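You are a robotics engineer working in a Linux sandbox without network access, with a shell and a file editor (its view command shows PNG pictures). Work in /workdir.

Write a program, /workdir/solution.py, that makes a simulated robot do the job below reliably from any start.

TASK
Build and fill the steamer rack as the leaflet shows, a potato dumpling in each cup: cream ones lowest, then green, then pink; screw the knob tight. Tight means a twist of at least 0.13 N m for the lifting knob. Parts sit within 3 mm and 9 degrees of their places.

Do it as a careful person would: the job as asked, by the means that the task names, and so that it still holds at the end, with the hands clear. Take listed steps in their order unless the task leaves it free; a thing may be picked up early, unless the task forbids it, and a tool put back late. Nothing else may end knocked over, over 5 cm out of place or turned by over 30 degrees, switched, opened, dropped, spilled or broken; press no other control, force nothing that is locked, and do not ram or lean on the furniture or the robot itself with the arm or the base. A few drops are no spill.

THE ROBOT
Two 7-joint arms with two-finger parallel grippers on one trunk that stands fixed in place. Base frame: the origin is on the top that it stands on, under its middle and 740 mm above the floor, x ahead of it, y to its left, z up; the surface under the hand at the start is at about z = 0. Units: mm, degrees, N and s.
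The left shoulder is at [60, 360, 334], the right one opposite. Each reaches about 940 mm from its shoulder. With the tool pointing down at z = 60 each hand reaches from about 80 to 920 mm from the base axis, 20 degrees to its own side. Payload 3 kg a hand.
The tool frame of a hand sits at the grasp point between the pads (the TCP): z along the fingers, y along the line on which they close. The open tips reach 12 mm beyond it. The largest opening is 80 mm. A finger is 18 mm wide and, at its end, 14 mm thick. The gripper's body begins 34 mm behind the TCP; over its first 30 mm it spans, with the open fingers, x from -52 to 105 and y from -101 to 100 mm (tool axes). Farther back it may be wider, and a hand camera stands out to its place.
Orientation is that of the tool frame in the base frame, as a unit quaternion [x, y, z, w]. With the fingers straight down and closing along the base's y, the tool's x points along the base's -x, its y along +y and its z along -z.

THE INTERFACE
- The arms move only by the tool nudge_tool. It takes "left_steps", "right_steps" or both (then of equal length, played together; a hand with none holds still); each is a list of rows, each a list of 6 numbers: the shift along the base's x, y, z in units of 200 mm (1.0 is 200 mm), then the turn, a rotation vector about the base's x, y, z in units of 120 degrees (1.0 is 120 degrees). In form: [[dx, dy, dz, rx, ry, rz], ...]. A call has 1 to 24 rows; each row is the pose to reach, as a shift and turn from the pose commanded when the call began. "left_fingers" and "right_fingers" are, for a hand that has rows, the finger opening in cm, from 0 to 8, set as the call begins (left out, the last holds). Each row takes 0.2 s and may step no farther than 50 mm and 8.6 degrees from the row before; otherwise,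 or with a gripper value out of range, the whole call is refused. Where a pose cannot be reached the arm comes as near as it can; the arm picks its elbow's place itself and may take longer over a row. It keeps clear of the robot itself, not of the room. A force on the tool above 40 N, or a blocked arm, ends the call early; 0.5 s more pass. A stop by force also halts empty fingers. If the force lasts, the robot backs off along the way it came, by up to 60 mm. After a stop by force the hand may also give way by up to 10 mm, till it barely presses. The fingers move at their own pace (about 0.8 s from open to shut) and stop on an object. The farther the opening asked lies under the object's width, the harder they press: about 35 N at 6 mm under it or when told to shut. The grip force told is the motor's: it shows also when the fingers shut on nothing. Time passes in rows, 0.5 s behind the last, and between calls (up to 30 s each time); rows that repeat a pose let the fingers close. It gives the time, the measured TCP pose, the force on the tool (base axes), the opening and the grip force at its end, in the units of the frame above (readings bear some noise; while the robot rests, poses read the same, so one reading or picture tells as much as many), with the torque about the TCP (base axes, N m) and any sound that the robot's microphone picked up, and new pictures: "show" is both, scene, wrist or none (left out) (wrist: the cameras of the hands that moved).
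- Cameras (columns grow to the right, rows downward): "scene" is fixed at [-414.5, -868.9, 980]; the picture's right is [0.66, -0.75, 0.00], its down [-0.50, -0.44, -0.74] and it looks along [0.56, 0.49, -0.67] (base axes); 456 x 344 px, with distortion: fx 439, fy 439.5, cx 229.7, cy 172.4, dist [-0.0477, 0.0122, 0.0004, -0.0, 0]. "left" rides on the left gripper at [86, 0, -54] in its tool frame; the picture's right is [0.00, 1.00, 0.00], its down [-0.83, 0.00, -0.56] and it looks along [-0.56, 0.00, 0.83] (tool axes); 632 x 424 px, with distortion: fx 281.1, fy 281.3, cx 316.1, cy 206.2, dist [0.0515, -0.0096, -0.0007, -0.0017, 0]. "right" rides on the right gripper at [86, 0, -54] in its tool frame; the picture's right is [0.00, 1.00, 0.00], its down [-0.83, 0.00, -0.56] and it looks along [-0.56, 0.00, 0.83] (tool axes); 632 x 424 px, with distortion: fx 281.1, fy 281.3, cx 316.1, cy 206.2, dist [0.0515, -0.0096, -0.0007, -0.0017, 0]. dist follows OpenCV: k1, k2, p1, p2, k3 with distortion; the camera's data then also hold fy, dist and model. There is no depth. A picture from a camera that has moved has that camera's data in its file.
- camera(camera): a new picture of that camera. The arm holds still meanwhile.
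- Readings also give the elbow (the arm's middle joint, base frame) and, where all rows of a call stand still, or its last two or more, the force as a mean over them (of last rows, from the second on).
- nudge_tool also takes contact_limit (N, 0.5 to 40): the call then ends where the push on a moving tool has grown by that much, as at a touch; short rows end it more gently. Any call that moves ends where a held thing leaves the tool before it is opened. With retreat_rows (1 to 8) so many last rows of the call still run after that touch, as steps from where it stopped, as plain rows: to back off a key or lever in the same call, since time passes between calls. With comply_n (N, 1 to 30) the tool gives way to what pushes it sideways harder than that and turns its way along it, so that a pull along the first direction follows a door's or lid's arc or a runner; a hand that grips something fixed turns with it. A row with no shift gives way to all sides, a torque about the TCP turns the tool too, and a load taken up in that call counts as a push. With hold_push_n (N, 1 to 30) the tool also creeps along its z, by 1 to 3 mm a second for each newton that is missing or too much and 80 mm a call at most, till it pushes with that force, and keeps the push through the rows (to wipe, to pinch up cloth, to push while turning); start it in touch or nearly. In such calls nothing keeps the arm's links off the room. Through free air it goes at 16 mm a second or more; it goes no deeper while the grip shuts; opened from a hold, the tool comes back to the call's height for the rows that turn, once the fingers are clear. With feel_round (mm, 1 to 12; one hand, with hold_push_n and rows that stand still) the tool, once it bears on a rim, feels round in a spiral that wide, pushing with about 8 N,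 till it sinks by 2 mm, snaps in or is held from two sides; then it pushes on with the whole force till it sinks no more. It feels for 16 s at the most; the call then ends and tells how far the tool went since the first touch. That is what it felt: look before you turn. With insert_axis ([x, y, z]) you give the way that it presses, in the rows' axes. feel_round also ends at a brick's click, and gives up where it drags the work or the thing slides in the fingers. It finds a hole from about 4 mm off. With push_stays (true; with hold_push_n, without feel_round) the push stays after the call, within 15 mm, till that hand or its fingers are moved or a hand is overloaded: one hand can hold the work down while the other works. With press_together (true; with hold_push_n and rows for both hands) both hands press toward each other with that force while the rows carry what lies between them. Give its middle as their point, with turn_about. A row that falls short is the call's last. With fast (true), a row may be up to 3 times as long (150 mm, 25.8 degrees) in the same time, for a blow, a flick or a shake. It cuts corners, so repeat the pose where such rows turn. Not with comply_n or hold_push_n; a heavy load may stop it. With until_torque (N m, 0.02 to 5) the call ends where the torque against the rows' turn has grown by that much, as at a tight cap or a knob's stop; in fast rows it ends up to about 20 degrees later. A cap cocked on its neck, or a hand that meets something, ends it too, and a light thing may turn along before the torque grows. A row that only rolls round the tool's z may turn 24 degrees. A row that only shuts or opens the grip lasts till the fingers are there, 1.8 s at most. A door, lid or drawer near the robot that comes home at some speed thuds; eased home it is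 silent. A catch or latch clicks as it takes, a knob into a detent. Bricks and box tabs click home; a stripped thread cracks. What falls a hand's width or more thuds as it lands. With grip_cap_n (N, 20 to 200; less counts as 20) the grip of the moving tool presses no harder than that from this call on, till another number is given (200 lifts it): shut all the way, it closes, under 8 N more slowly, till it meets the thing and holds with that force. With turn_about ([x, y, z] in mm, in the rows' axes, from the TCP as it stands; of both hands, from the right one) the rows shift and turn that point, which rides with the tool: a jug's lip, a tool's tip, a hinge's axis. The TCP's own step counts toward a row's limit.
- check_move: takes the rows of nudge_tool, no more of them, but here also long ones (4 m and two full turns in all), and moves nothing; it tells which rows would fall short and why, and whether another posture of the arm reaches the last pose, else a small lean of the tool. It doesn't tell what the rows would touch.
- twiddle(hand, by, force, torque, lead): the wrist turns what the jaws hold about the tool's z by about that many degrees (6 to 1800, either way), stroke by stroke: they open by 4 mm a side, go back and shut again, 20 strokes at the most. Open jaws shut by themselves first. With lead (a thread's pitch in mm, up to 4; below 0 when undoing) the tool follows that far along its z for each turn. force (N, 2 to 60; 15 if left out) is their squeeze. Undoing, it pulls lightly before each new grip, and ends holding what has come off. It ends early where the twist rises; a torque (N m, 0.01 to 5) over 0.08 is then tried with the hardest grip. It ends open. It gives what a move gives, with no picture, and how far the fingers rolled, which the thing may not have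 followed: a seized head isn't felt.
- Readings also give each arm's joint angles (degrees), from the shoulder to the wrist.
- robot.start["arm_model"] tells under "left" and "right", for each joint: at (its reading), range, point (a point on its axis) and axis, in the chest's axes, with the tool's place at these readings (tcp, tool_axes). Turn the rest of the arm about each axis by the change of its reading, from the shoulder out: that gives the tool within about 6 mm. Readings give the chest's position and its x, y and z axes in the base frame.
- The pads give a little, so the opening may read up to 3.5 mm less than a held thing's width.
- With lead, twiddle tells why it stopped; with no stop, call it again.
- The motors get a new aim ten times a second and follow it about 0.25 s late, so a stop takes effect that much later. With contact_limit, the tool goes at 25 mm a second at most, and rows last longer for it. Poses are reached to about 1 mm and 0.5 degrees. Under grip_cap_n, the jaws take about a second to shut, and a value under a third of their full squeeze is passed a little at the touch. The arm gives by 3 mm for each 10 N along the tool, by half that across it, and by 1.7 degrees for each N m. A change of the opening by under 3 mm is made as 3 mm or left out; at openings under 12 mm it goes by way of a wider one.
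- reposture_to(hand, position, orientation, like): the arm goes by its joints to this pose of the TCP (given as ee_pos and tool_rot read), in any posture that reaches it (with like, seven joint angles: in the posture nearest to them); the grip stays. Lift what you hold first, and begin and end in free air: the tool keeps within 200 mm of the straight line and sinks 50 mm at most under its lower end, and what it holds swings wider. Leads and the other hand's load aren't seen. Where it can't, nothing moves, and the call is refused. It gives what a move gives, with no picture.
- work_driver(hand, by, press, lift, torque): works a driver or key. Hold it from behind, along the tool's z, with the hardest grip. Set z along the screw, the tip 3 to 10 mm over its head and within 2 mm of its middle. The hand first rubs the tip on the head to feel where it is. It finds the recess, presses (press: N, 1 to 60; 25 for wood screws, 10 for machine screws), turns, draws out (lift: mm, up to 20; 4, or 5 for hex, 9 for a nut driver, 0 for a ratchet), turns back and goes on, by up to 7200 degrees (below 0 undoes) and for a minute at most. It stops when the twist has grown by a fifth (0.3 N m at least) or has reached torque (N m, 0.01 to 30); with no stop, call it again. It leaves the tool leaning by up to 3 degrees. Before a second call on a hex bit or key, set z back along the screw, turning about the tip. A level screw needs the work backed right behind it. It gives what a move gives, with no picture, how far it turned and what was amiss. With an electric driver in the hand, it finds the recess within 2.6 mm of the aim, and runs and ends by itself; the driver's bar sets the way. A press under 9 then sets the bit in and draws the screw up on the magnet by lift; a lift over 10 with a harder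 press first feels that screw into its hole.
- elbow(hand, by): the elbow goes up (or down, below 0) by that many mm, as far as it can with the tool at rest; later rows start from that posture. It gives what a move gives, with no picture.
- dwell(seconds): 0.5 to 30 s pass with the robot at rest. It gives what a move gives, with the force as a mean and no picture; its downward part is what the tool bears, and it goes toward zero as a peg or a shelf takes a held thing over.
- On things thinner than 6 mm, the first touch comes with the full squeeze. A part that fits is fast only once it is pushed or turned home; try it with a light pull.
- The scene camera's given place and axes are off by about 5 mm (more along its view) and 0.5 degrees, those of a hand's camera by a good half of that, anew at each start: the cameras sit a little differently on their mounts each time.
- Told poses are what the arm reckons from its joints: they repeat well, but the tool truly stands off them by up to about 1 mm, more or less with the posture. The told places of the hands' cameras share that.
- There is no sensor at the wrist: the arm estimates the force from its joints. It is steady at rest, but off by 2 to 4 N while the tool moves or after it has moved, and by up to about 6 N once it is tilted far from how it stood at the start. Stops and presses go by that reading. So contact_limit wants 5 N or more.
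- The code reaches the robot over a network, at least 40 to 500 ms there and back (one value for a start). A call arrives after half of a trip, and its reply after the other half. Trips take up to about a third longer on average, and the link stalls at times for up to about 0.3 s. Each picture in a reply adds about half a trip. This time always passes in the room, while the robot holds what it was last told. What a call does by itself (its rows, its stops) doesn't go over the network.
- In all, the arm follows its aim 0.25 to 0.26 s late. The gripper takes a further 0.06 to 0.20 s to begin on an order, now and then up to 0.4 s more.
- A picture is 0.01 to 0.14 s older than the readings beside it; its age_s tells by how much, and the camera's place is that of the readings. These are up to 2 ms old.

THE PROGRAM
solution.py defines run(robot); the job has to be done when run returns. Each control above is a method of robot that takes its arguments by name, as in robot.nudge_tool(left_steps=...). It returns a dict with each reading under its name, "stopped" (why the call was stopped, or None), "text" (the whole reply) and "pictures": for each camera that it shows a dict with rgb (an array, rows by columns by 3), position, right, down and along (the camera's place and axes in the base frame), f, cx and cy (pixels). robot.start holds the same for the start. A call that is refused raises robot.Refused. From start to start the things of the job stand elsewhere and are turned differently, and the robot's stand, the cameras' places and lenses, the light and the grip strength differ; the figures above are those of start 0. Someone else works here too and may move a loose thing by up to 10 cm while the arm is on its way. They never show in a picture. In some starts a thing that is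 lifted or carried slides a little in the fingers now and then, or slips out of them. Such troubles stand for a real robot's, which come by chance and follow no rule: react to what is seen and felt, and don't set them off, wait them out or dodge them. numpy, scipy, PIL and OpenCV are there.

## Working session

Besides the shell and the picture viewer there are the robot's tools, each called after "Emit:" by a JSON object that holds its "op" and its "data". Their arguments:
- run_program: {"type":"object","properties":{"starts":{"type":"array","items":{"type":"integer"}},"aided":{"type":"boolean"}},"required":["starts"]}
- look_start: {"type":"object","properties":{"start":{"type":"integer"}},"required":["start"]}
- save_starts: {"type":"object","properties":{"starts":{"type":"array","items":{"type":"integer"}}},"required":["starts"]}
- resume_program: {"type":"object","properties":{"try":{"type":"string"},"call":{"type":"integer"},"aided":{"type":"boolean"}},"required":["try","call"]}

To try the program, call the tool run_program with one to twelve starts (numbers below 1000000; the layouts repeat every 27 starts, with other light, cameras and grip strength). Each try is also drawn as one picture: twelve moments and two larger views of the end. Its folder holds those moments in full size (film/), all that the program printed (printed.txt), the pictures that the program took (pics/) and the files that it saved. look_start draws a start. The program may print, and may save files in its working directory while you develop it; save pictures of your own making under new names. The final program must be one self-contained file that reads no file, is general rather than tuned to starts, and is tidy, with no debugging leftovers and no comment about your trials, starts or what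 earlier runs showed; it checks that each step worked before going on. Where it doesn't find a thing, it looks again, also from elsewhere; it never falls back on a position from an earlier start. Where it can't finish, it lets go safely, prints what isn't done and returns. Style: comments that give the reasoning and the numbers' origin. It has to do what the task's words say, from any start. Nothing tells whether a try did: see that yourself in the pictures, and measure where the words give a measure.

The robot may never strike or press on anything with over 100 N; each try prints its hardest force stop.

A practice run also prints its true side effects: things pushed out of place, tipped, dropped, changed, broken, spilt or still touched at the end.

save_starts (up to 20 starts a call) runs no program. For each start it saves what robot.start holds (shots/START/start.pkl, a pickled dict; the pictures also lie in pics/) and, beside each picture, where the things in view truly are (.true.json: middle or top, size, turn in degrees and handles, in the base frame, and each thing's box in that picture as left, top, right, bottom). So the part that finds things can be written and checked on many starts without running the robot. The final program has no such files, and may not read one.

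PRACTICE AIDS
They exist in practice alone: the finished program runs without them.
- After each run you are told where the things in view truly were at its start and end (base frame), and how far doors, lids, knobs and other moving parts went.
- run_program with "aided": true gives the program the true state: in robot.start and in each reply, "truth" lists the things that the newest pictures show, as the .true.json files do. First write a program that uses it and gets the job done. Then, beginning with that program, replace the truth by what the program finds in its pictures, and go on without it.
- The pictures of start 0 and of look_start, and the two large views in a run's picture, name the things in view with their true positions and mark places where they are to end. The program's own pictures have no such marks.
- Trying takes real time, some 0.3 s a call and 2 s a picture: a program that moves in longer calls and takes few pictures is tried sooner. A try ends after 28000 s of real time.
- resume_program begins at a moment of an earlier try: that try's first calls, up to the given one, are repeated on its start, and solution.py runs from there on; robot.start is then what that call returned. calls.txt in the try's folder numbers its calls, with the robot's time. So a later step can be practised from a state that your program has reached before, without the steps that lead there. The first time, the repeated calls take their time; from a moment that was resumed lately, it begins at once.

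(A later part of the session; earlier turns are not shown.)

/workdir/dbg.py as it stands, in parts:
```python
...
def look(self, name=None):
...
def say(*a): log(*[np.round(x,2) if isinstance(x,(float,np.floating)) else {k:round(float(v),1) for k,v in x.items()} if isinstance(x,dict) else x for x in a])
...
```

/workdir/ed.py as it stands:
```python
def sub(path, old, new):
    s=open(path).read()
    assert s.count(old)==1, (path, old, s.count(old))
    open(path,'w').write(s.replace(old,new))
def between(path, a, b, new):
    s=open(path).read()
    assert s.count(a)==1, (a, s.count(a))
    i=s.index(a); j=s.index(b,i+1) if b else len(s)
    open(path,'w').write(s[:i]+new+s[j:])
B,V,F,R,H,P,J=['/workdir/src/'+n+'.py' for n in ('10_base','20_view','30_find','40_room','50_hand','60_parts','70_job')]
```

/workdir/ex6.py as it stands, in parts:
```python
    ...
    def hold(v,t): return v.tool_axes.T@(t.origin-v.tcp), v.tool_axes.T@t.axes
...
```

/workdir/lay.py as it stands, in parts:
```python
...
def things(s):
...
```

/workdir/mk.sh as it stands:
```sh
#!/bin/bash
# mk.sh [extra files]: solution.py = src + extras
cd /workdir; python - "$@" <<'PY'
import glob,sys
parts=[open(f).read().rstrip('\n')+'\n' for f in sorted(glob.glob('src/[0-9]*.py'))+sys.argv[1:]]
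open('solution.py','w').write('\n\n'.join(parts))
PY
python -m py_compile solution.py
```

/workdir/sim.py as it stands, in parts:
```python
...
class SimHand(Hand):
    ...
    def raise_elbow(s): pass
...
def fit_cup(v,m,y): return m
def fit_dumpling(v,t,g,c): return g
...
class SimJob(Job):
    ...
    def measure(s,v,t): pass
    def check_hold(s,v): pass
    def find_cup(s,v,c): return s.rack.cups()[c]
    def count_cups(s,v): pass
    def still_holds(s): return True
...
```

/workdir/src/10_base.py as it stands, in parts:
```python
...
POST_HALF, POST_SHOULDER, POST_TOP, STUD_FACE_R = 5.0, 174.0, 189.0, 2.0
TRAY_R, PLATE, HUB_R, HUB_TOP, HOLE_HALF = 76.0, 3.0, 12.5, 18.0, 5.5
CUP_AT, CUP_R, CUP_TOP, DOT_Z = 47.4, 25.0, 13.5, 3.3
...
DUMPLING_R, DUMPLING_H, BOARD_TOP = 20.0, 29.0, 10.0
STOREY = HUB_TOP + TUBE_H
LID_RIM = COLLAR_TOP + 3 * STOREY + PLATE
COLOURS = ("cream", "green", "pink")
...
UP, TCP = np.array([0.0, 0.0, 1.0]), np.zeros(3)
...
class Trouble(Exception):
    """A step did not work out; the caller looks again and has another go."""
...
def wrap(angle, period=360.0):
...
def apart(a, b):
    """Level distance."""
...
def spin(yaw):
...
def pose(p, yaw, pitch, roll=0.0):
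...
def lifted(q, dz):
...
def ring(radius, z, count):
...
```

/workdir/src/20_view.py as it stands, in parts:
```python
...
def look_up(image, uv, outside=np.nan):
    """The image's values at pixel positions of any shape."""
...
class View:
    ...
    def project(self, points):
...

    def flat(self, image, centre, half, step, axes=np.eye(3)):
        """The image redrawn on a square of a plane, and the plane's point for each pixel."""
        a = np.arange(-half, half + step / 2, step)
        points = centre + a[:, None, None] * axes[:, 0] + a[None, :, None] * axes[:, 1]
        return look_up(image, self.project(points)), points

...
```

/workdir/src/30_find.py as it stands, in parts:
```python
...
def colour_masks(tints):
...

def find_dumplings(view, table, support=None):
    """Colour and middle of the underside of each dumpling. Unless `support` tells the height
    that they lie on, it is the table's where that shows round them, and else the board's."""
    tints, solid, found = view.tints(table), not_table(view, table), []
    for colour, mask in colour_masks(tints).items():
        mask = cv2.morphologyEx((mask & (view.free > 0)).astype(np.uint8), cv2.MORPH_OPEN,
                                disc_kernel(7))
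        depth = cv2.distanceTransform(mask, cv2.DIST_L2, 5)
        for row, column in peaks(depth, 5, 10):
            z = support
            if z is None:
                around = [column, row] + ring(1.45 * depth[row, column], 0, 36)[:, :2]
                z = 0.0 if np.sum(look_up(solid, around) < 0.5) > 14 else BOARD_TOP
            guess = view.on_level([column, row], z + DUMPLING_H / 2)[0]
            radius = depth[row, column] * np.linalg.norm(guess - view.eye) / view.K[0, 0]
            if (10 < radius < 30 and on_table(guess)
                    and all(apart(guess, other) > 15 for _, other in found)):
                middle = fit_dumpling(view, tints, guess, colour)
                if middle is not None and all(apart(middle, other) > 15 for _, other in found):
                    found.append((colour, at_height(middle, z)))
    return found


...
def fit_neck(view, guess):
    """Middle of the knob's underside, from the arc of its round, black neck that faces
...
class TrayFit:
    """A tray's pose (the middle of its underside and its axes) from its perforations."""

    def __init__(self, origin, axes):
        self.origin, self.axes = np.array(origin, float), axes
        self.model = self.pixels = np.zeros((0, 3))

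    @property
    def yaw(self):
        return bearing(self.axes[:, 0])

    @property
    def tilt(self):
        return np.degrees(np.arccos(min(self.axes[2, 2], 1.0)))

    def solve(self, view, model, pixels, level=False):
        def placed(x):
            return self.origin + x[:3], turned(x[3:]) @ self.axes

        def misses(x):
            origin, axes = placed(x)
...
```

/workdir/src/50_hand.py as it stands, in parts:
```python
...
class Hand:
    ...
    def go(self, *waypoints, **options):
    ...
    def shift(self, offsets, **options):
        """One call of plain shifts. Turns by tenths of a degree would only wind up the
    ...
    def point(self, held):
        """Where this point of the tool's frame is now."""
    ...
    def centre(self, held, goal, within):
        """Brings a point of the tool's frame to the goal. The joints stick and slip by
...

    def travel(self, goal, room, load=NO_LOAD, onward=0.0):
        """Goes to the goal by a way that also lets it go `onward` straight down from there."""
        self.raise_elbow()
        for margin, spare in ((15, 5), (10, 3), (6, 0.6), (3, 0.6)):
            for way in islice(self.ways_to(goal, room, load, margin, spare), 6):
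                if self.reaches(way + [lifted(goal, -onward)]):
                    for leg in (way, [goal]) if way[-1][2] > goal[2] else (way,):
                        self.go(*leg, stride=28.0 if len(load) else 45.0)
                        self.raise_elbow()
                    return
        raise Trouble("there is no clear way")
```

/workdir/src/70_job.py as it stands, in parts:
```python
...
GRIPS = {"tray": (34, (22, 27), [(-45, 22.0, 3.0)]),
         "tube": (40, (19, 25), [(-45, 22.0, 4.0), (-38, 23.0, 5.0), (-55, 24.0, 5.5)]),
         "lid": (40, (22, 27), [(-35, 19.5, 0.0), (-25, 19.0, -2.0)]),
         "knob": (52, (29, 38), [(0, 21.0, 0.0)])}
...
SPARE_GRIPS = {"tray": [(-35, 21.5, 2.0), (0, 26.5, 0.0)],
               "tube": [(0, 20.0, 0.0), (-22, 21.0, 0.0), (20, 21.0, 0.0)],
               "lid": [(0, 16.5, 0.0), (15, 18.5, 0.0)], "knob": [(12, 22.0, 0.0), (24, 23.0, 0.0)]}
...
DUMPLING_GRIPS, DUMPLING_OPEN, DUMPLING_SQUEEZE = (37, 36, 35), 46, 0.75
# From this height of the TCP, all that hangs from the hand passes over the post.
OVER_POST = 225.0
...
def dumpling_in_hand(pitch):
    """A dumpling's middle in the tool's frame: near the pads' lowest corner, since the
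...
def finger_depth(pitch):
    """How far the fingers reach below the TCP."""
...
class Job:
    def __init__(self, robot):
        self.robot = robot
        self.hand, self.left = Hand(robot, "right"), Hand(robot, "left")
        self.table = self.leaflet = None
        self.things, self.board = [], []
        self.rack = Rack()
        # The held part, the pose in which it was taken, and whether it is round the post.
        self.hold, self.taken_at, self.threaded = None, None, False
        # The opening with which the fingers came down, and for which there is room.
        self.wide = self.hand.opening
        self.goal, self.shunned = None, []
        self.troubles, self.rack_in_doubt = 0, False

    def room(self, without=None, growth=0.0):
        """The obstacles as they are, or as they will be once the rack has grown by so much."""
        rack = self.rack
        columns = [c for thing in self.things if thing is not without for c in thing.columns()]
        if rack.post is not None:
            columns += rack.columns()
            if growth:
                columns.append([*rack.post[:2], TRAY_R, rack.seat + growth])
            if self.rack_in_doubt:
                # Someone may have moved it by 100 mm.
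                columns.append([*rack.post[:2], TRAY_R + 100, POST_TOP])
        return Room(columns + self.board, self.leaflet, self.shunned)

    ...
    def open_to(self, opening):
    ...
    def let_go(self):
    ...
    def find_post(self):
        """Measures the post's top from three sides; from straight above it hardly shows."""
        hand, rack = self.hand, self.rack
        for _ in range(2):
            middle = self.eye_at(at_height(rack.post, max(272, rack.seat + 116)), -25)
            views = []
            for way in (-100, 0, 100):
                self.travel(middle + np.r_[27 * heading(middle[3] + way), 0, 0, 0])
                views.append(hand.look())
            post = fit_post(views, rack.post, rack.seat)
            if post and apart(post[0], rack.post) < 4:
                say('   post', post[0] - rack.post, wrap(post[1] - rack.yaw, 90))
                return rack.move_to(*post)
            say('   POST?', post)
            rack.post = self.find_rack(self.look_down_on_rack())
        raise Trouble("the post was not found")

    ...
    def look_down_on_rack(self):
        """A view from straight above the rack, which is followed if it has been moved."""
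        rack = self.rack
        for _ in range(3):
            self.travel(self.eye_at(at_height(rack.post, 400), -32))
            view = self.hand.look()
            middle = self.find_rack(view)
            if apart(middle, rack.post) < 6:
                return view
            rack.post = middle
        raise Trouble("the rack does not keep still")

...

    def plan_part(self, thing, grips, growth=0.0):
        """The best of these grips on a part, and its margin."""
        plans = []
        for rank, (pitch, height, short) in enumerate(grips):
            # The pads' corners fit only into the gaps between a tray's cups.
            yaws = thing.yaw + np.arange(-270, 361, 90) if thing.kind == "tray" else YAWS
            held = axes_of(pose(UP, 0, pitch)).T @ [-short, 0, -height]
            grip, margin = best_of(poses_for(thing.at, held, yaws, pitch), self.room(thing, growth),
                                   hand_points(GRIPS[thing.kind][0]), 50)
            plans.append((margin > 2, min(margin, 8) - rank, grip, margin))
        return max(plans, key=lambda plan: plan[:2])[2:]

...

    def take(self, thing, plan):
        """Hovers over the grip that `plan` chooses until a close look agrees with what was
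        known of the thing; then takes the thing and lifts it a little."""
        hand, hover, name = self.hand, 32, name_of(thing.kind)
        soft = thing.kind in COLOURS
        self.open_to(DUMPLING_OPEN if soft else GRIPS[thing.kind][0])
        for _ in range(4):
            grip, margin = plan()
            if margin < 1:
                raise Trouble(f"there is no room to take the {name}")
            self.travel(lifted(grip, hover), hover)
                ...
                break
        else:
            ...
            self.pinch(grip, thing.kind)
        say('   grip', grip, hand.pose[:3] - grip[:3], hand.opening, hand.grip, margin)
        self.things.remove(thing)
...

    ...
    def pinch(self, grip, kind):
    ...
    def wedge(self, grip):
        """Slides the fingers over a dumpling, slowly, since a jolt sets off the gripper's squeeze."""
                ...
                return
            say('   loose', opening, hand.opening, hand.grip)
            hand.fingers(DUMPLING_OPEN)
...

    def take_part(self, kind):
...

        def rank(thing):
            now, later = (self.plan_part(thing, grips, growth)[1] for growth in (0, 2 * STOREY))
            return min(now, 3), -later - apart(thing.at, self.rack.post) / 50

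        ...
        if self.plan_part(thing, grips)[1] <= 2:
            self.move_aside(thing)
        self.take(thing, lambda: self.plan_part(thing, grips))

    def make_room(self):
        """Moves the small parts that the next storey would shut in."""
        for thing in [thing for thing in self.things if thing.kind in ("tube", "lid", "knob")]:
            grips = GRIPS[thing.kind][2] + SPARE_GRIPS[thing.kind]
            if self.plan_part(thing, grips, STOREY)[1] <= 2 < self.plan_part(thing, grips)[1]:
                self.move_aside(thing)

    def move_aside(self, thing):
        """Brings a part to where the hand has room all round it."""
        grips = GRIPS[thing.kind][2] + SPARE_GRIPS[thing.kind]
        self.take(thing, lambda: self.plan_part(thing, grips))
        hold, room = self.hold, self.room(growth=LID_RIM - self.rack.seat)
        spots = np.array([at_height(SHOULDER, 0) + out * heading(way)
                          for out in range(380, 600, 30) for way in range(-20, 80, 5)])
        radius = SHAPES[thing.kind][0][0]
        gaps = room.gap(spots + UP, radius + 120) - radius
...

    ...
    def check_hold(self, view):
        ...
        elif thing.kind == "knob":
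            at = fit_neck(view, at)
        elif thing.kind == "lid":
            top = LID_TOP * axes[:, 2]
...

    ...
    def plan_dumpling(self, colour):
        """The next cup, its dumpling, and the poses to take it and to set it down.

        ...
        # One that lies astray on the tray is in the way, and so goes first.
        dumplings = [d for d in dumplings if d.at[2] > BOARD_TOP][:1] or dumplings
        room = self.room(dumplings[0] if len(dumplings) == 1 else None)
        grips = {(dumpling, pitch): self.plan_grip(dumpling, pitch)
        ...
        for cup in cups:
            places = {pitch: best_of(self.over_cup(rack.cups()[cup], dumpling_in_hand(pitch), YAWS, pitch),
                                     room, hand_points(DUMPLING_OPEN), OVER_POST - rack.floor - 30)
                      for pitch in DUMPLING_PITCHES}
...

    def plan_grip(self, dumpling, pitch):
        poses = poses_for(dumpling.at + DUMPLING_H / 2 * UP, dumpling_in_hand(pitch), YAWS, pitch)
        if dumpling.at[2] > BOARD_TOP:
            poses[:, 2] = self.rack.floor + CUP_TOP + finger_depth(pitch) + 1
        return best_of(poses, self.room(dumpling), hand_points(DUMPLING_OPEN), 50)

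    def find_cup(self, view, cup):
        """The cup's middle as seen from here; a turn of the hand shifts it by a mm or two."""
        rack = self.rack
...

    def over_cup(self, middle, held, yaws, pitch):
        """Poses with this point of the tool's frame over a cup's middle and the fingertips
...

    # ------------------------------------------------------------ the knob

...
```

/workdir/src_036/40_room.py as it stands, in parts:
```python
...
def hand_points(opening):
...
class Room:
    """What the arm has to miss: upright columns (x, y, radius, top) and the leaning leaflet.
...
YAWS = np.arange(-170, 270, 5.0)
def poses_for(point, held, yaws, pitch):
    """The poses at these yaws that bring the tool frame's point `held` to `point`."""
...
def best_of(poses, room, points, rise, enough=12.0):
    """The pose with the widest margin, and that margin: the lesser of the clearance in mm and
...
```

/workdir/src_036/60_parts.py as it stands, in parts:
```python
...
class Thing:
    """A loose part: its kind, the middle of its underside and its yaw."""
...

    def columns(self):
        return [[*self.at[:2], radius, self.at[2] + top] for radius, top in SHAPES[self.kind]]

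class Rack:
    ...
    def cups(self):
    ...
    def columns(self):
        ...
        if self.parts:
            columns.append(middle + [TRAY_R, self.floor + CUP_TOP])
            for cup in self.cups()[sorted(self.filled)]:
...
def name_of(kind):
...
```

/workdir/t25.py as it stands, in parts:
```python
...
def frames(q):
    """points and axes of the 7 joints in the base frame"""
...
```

```bash
cd /workdir
cat > e4.py <<'EOF'
from ed import *
between(J,'''    def room(self''','''    def travel(self''','''    def room(self, without=(), growth=0.0, rims=True):
        """The obstacles as they are, or as they will be once the rack has grown by so much.
        The cups' rims are left out for poses that are laid out just above them."""
        rack = self.rack
        columns = [c for thing in self.things if thing not in without for c in thing.columns()]
        if rack.post is not None:
            columns += rack.columns(rims)
            if growth:
                columns.append([*rack.post[:2], TRAY_R, rack.seat + growth])
            if self.rack_in_doubt:
                # Someone may have moved it by 100 mm.
                columns.append([*rack.post[:2], TRAY_R + 100, POST_TOP])
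        return Room(columns + self.board, self.leaflet, self.shunned)

''')
sub(P,'''    def columns(self):
        middle''','''    def columns(self, rims=True):
        middle''')
sub(P,'self.floor + CUP_TOP])','self.floor + (CUP_TOP if rims else PLATE)])')
sub(J,'''        raise Trouble("the post was not found")''','''        # Little of it shows above the last tube. The rim will do till the stud is seen in a hole.
        if not rack.parts:
            raise Trouble("the post was not found")''')
between(J,'''    def plan_part(self''','''        plans = []''','''    def plan_part(self, thing, grips, room=None):
        """The best of these grips on a part, and its margin."""
''')
sub(J,'self.room(thing, growth),\n                                   hand_points','room or self.room([thing]),\n                                   hand_points')
sub(J,'''            now, later = (self.plan_part(thing, grips, growth)[1] for growth in (0, 2 * STOREY))''','''            now, later = (self.plan_part(thing, grips, self.room([thing], growth))[1]
                          for growth in (0, 2 * STOREY))''')
between(J,'''    def make_room(self''','''    def move_aside(''','''    def make_room(self):
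        """Moves the tubes that the next storey would shut in, and a lid or knob that could
        not be taken from beside the full rack."""
        for thing in [thing for thing in self.things if thing.kind in ("tube", "lid", "knob")]:
            grips = GRIPS[thing.kind][2]
            spare = grips + SPARE_GRIPS[thing.kind]
            if thing.kind == "tube":
                shut_in = self.plan_part(thing, spare, self.room([thing], STOREY))[1] <= 2
            else:
                full = self.room(self.things, LID_RIM - self.rack.seat)
                shut_in = self.plan_part(thing, grips, full)[1] <= 4
            if shut_in and self.plan_part(thing, spare)[1] > 2:
                self.move_aside(thing)

''')
between(J,'''    def take(self, thing, plan):''','''        say('   grip', grip''','''    def hover(self, thing, plan):
        """Stands over the grip that `plan` chooses until a close look agrees with what was
        known of the thing; returns that grip."""
        name = name_of(thing.kind)
        self.open_to(DUMPLING_OPEN if thing.kind in COLOURS else GRIPS[thing.kind][0])
        for _ in range(4):
            grip, margin = plan()
            if margin < 1:
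                raise Trouble(f"there is no room to take the {name}")
            self.travel(lifted(grip, 32), 32)
            at, yaw, known = thing.at, thing.yaw, len(self.things)
            self.measure(self.hand.look(), thing)
            turn = wrap(thing.yaw - yaw, 90) if thing.kind == "tray" else 0.0
            if apart(thing.at, at) < 5 and abs(turn) < 4 and len(self.things) == known:
                return pose(thing.at + spin(turn) @ (grip[:3] - at), grip[3] + turn, grip[4])
        raise Trouble(f"the {name} does not keep still")

    def take(self, thing, grip):
        """Takes a thing from above this grip and lifts it a little."""
        hand = self.hand
        if thing.kind in COLOURS:
            self.wedge(grip)
        else:
            self.pinch(grip, thing.kind)
''')
sub(J,"hand.opening, hand.grip, margin)","hand.opening, hand.grip)")
sub(J,'''            self.move_aside(thing)
        self.take(thing, lambda: self.plan_part(thing, grips))''','''            self.move_aside(thing)
        self.take(thing, self.hover(thing, lambda: self.plan_part(thing, grips)))''')
sub(J,'''        self.take(thing, lambda: self.plan_part(thing, grips))
        hold, room''','''        self.take(thing, self.hover(thing, lambda: self.plan_part(thing, grips)))
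        hold, room''')
sub(J,'''            at = fit_neck(view, at)
''','''            # Before a dark ground its neck does not show; the opening tells that it is held.
            neck = fit_neck(view, at)
            at = neck if neck is not None else at if self.still_holds() else None
''')
sub(J,'''        room = self.room(dumplings[0] if len(dumplings) == 1 else None)''','''        room = self.room(dumplings if len(dumplings) == 1 else (), rims=False)''')
sub(J,'''self.over_cup(rack.cups()[cup], dumpling_in_hand(pitch), YAWS, pitch),
                                     room, hand_points(DUMPLING_OPEN), OVER_POST - rack.floor - 30)''','''self.at_cup(rack.cups()[cup], dumpling_in_hand(pitch), YAWS, pitch),
                                     room, hand_points(DUMPLING_OPEN), OVER_POST - rack.floor - 20)''')
between(J,'''    def plan_grip(self''','''    def find_cup(''','''    def plan_grip(self, dumpling, pitch):
        poses = poses_for(dumpling.at + DUMPLING_H / 2 * UP, dumpling_in_hand(pitch), YAWS, pitch)
        if dumpling.on_tray:
            poses = self.at_cup(dumpling.at, dumpling_in_hand(pitch), YAWS, pitch)
        room = self.room([dumpling], rims=not dumpling.on_tray)
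        return best_of(poses, room, hand_points(DUMPLING_OPEN), 50)

''')
sub(J,'if d.at[2] > BOARD_TOP][:1]','if d.on_tray][:1]')
sub(P,'''    def columns(self):
        return [[*self.at''','''    @property
    def on_tray(self):
        return self.at[2] > BOARD_TOP

    def columns(self):
        return [[*self.at''')
between(J,'''    def over_cup(self''','''    # ------------------------------------------------------------ the knob''','''    def at_cup(self, middle, held, yaws, pitch):
        """Poses with this point of the tool's frame over a cup's middle and the fingertips
        just above its rim; a dumpling falls the last 3 mm."""
        poses = poses_for(middle, held, yaws, pitch)
        poses[:, 2] = self.rack.floor + CUP_TOP + finger_depth(pitch) + 1.2
        return poses

    def count_cups(self, view):
        """Notes the cups that are empty again, and the dumplings on the top tray that are
        not known to sit well."""
        rack, tints = self.rack, view.tints(self.table)
        floors = dict(enumerate(rack.cups() + DOT_Z * UP))
        taken = {cup for cup, at in floors.items()
                 if colour_shows(view, tints, at + DUMPLING_H / 2 * UP, rack.colour)}
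        rack.filled &= taken
        astray = [floors[cup] for cup in taken - rack.filled]
        astray += [at for colour, at in find_dumplings(view, self.table, rack.floor + DOT_Z)
                   if colour == rack.colour and apart(at, rack.post) < TRAY_R
                   and all(apart(at, floors[cup]) > 25 for cup in taken)]
        say('   cups', taken, rack.filled, astray)
        self.things = [t for t in self.things if not t.on_tray] + [Thing(rack.colour, at) for at in astray]

    def set_in_cup(self, cup, place):
        """Brings the held dumpling to its cup; returns where it came to rest and how far off."""
        hand, rack, colour = self.hand, self.rack, self.hold.thing.kind
        self.travel(lifted(place, OVER_POST - place[2]), OVER_POST - place[2])
        view = hand.look()
        self.check_hold(view)
        middle = self.find_cup(view, cup)
        hand.go(lifted(place, 30), stride=20)
        hand.raise_elbow()
        # With cup and dumpling in one close picture, the camera's errors cancel.
        view = hand.look()
        self.check_hold(view)
        middle = fit_cup(view, middle, rack.yaw + rack.twist)
        place = self.at_cup(middle, self.hold.middle, [place[3]], place[4])[0]
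        hand.go(lifted(place, 11), stride=7)
        hand.centre(TCP, place[:3] + 7 * UP, 0.5)
        hand.shift(np.outer([0.3, 0.6, 0.9, 1, 1, 1], (place[2] - hand.pose[2]) * UP))
        self.let_go()
        hand.go(lifted(hand.pose, 40), stride=15)
        view = hand.look()
        at = fit_dumpling(view, view.tints(self.table), middle + (DOT_Z + DUMPLING_H / 2) * UP, colour)
        say('   placed', None if at is None else spin(place[3]).T @ (at - middle))
        if at is None:
            raise Trouble("the dumpling is not in its cup")
        return at - DUMPLING_H / 2 * UP, apart(at, middle)

    def add_dumpling(self, colour):
        rack = self.rack
        cup, dumpling, grip, place = self.plan_dumpling(colour)
        say('   plan', cup, dumpling.at, grip, place)
        grip = self.hover(dumpling, lambda: self.plan_grip(dumpling, grip[4]))
        miss = apart(dumpling.at, rack.cups()[cup])
        if miss < WELL_PLACED:
            self.things.remove(dumpling)
        else:
            self.take(dumpling, grip)
            dumpling.at, miss = self.set_in_cup(cup, place)
        if miss > WELL_PLACED + 0.3 * self.retakes:
            # It stays a loose thing, and so is taken up and set down once more.
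            self.retakes += 1
            return self.things.append(dumpling)
        self.retakes = 0
        rack.filled.add(cup)
        if len(rack.filled) == 4:
            self.count_cups(self.look_down_on_rack())
            if len(rack.filled) < 4:
                raise Trouble("a cup is empty again")

''')
sub(J,'''        view = self.hand.look()
        core = view.project(self.hand.point(self.hold.middle) + ring(10, 0, 12))
        return colour_masks(look_up(view.tints(self.table), core))[kind].mean() > 0.6''','''        view = self.hand.look()
        return colour_shows(view, view.tints(self.table), self.hand.point(self.hold.middle), kind)''')
sub(F,'''def find_dumplings(''','''def colour_shows(view, tints, middle, colour):
    """Whether a dumpling of this colour fills the place round this point."""
    return colour_masks(look_up(tints, view.project(middle + ring(10, 0, 12))))[colour].mean() > 0.6


def find_dumplings(''')
sub(F,'''                if middle is not None and all(apart(middle, other) > 15 for _, other in found):
''','''                if (middle is not None and all(apart(middle, other) > 15 for _, other in found)
                        and view.frames(middle + ring(1.3 * DUMPLING_R, 0, 8))):
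''')
sub(V,'''    def flat(self''','''    def frames(self, points):
        """Whether all the points lie within the picture's border."""
        return np.isfinite(look_up(self.grey, self.project(points))).all()

    def flat(self''')
sub(J,'self.troubles, self.rack_in_doubt = 0, False','self.troubles, self.retakes, self.rack_in_doubt = 0, 0, False')
sub(J,'''# From this height of the TCP''','''# A dumpling has to sit within 3 mm; its place is measured to about half of one.
WELL_PLACED = 2.2
# From this height of the TCP''')
EOF
python e4.py; ./mk.sh dbg.py; cat sim.py
```

```text
import sys,time
exec(open('dev.py').read())
import builtins
LOG=[]
def say(*a): LOG.append(a)
def mark(j): pass
_p=print; SEEN=[]
def print(*a,**k):
    if a[0]=="Looking again:":
        if str(a[1]) not in SEEN: SEEN.append(str(a[1])); _p("   ",JOB.rack.next,len(JOB.rack.parts),a[1])
    else: SEEN.clear(); _p(*a,**k)
class Dummy:
    def tints(s,t): return None
class Rob:
    class Refused(Exception): pass
    def twiddle(s,**k): return {"stopped":"twist","fingers rolled":2000,"strokes":1}
class SimHand(Hand):
    def __init__(s,job,tic):
        s.job=job; s.mount,s.between_pads=np.zeros(6),np.zeros(3); s.tool_in_camera=tic; s.pose=pose([400,-550,300],0,0); s.opening=80; s.grip=0; s.force=0; s.side='right'; s.worst=[]; s.rows=0
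    def note(s,r): return r
    def nudge(s,poses,opening=None,**o):
        poses=np.array(poses); sp=posture(poses)[0]; s.rows+=len(poses)+5
        if sp.min()<0.3: return "sim: out of reach %.1f %s"%(sp.min(),poses[sp.argmin()].round())
        s.worst.append(sp.min()); s.pose=poses[-1]
        if opening is not None: s.opening=opening if opening else {34:24.4,52:35}.get(s.job.wide,10 if s.pose[2]>150 else 23)
        if s.job.hold and s.job.hold.thing.kind=='knob' and 'contact_limit' in o and 170<s.pose[2]<230: return "force"
    def reaches(s,w): return posture(steps_along([s.pose,*w],20))[0].min()>0.4
    def raise_elbow(s): pass
    def unwind(s,r): pass
    def look(s): return Dummy()
def fit_post(v,g,s): return at_height(g,0),JOB.rack.yaw
def fit_cup(v,m,y): return m
def fit_dumpling(v,t,g,c): return g
def find_studs(v,g,r): return [g]
def fit_tray(v,o,a,l=0): return TrayFit(o,a)
def tube_shows(*a): return True
def fit_rings(v,c,r,p): return c,2
def knob_gap(v,p): return 0.5
class SimJob(Job):
    def __init__(s,st):
        s.robot=Rob(); s.hand=SimHand(s,st['tic']); s.table,s.leaflet,s.board=st['table'],st['leaflet'],st['board']
        s.things=[Thing(**t) for t in st['things']]; s.rack=Rack(); s.rack.__dict__.update(st['rack'])
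        s.hold,s.taken_at,s.threaded,s.wide,s.goal,s.shunned,s.troubles,s.rack_in_doubt=None,None,False,80,None,[],0,False
    def prepare(s): s.survey(); s.find_post()
    def take_stock(s,v): pass
    def find_rack(s,v): return s.rack.post
    def measure(s,v,t): pass
    def check_hold(s,v): pass
    def find_cup(s,v,c): return s.rack.cups()[c]
    def count_cups(s,v): pass
    def still_holds(s): return True
    def recover(s):
        s.rec=True; Job.recover(s); s.rec=False
    def is_seated(s,k): return not getattr(s,'rec',False) and Job.is_seated(s,k)
def layouts():
    out={}
    for f in sorted(glob.glob('runs/0[23]*/state00.pkl')):
        st=pickle.load(open(f,'rb')); k=int(f.split('start')[1].split('/')[0])%27
        if len(st['things'])==20 and sum(t['kind']=='green' for t in st['things'])==4 and sum(t['kind']=='tray' for t in st['things'])==3 and st['leaflet'] is not None and 'twist' in st['rack'] and not st['rack']['parts']: out[k]=st
    return out
def shake(job,rng):
    """someone moves the foot or one thing by up to 10 cm"""
    for _ in range(200):
        d=rng.uniform(30,100)*heading(rng.uniform(0,360)); k=rng.integers(len(job.things)+6)
        if k>=len(job.things):
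            p=job.rack.post+d; r=Room([c for t in job.things for c in t.columns()]+job.board,job.leaflet)
            if r.gap(p[None],100)[0]>FOOT_R+3: job.rack.move_to(p,rng.uniform(0,90)); return 'foot',d
        else:
            t=job.things[k]; p=t.at+d; r=job.room(t)
            if t.kind in COLOURS and min(apart(p,c) for c in job.board)>30: continue
            if r.gap((p+UP)[None],100)[0]>SHAPES[t.kind][0][0]+2 or t.kind in COLOURS and all(apart(p,o.at)>42 for o in job.things if o is not t): t.at=p; t.yaw+=rng.uniform(0,90); return t.kind,d
if __name__=='__main__':
    L=layouts(); keys=sorted(L); part,parts,seeds=int(sys.argv[1]),int(sys.argv[2]),[int(a) for a in sys.argv[3:]]
    for seed in seeds:
        for k in keys[part::parts]:
            JOB=SimJob(pickle.loads(pickle.dumps(L[k]))); rng=np.random.default_rng(seed*100+k); LOG.clear(); t=time.time()
            moved=[shake(JOB,rng) for _ in range(2 if seed else 0)]
            JOB.work(); JOB.withdraw()
            m=[a[1].min() for a in LOG if a[0]=='   margins']; g=[a[-1] for a in LOG if a[0]=='   grip']
            print('layout',k,'seed',seed,[(a[0],a[1][:2].round()) for a in moved if a],'next',JOB.rack.next,'min plan %.1f grip %.1f spare %.1f'%(min(m,default=0),min(g,default=0),min(JOB.hand.worst)),'aside',sum(a[0]=='   aside' for a in LOG),'stand',sum(a[0]=='   stand' for a in LOG),'rows',JOB.hand.rows,'cpu',int(time.time()-t),flush=True)
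```

```bash
cd /workdir && ls && wc -l src/* && cat mk.sh
```

```text
__pycache__
cal5.pkl
conv.py
dbg.py
dev.py
e1.py
e2.py
e3.py
e4.py
ed.py
ex1.py
ex10.py
ex11.py
ex12.py
ex13.py
ex14.py
ex15.py
ex16.py
ex17.py
ex18.py
ex19.py
ex2.py
ex20.py
ex21.py
ex3.py
ex4.py
ex5.py
ex6.py
ex7.py
ex8.py
ex9.py
ex_res.py
fit1.py
fit2.py
kin.py
lay.py
lg.sh
lib0.py
mk.sh
pics
res.sh
runs
s0.txt
s1.txt
s2.txt
shots
sim.py
simdbg.py
simdraw.py
solution.py
src
src_032
src_036
start0
t1.py
t10.py
t11.py
t2.py
t20.py
t21.py
t22.py
t23.py
t24.py
t25.py
t26.py
t27.py
t28.py
t29.py
t3.py
t30.py
t31.py
t32.py
t33.py
t34.py
t35.py
t36.py
t37.py
t38.py
t39.py
t4.py
t40.py
t41.py
t42.py
t43.py
t44.py
t5.py
t6.py
t7.py
t8.py
t9.py
tools.py
tt.py
v
    96 src/10_base.py
   100 src/20_view.py
   557 src/30_find.py
   155 src/40_room.py
   186 src/50_hand.py
   131 src/60_parts.py
   819 src/70_job.py
  2044 total
#!/bin/bash
# mk.sh [extra files]: solution.py = src + extras
cd /workdir; python - "$@" <<'PY'
import glob,sys
parts=[open(f).read().rstrip('\n')+'\n' for f in sorted(glob.glob('src/[0-9]*.py'))+sys.argv[1:]]
open('solution.py','w').write('\n\n'.join(parts))
PY
python -m py_compile solution.py
```

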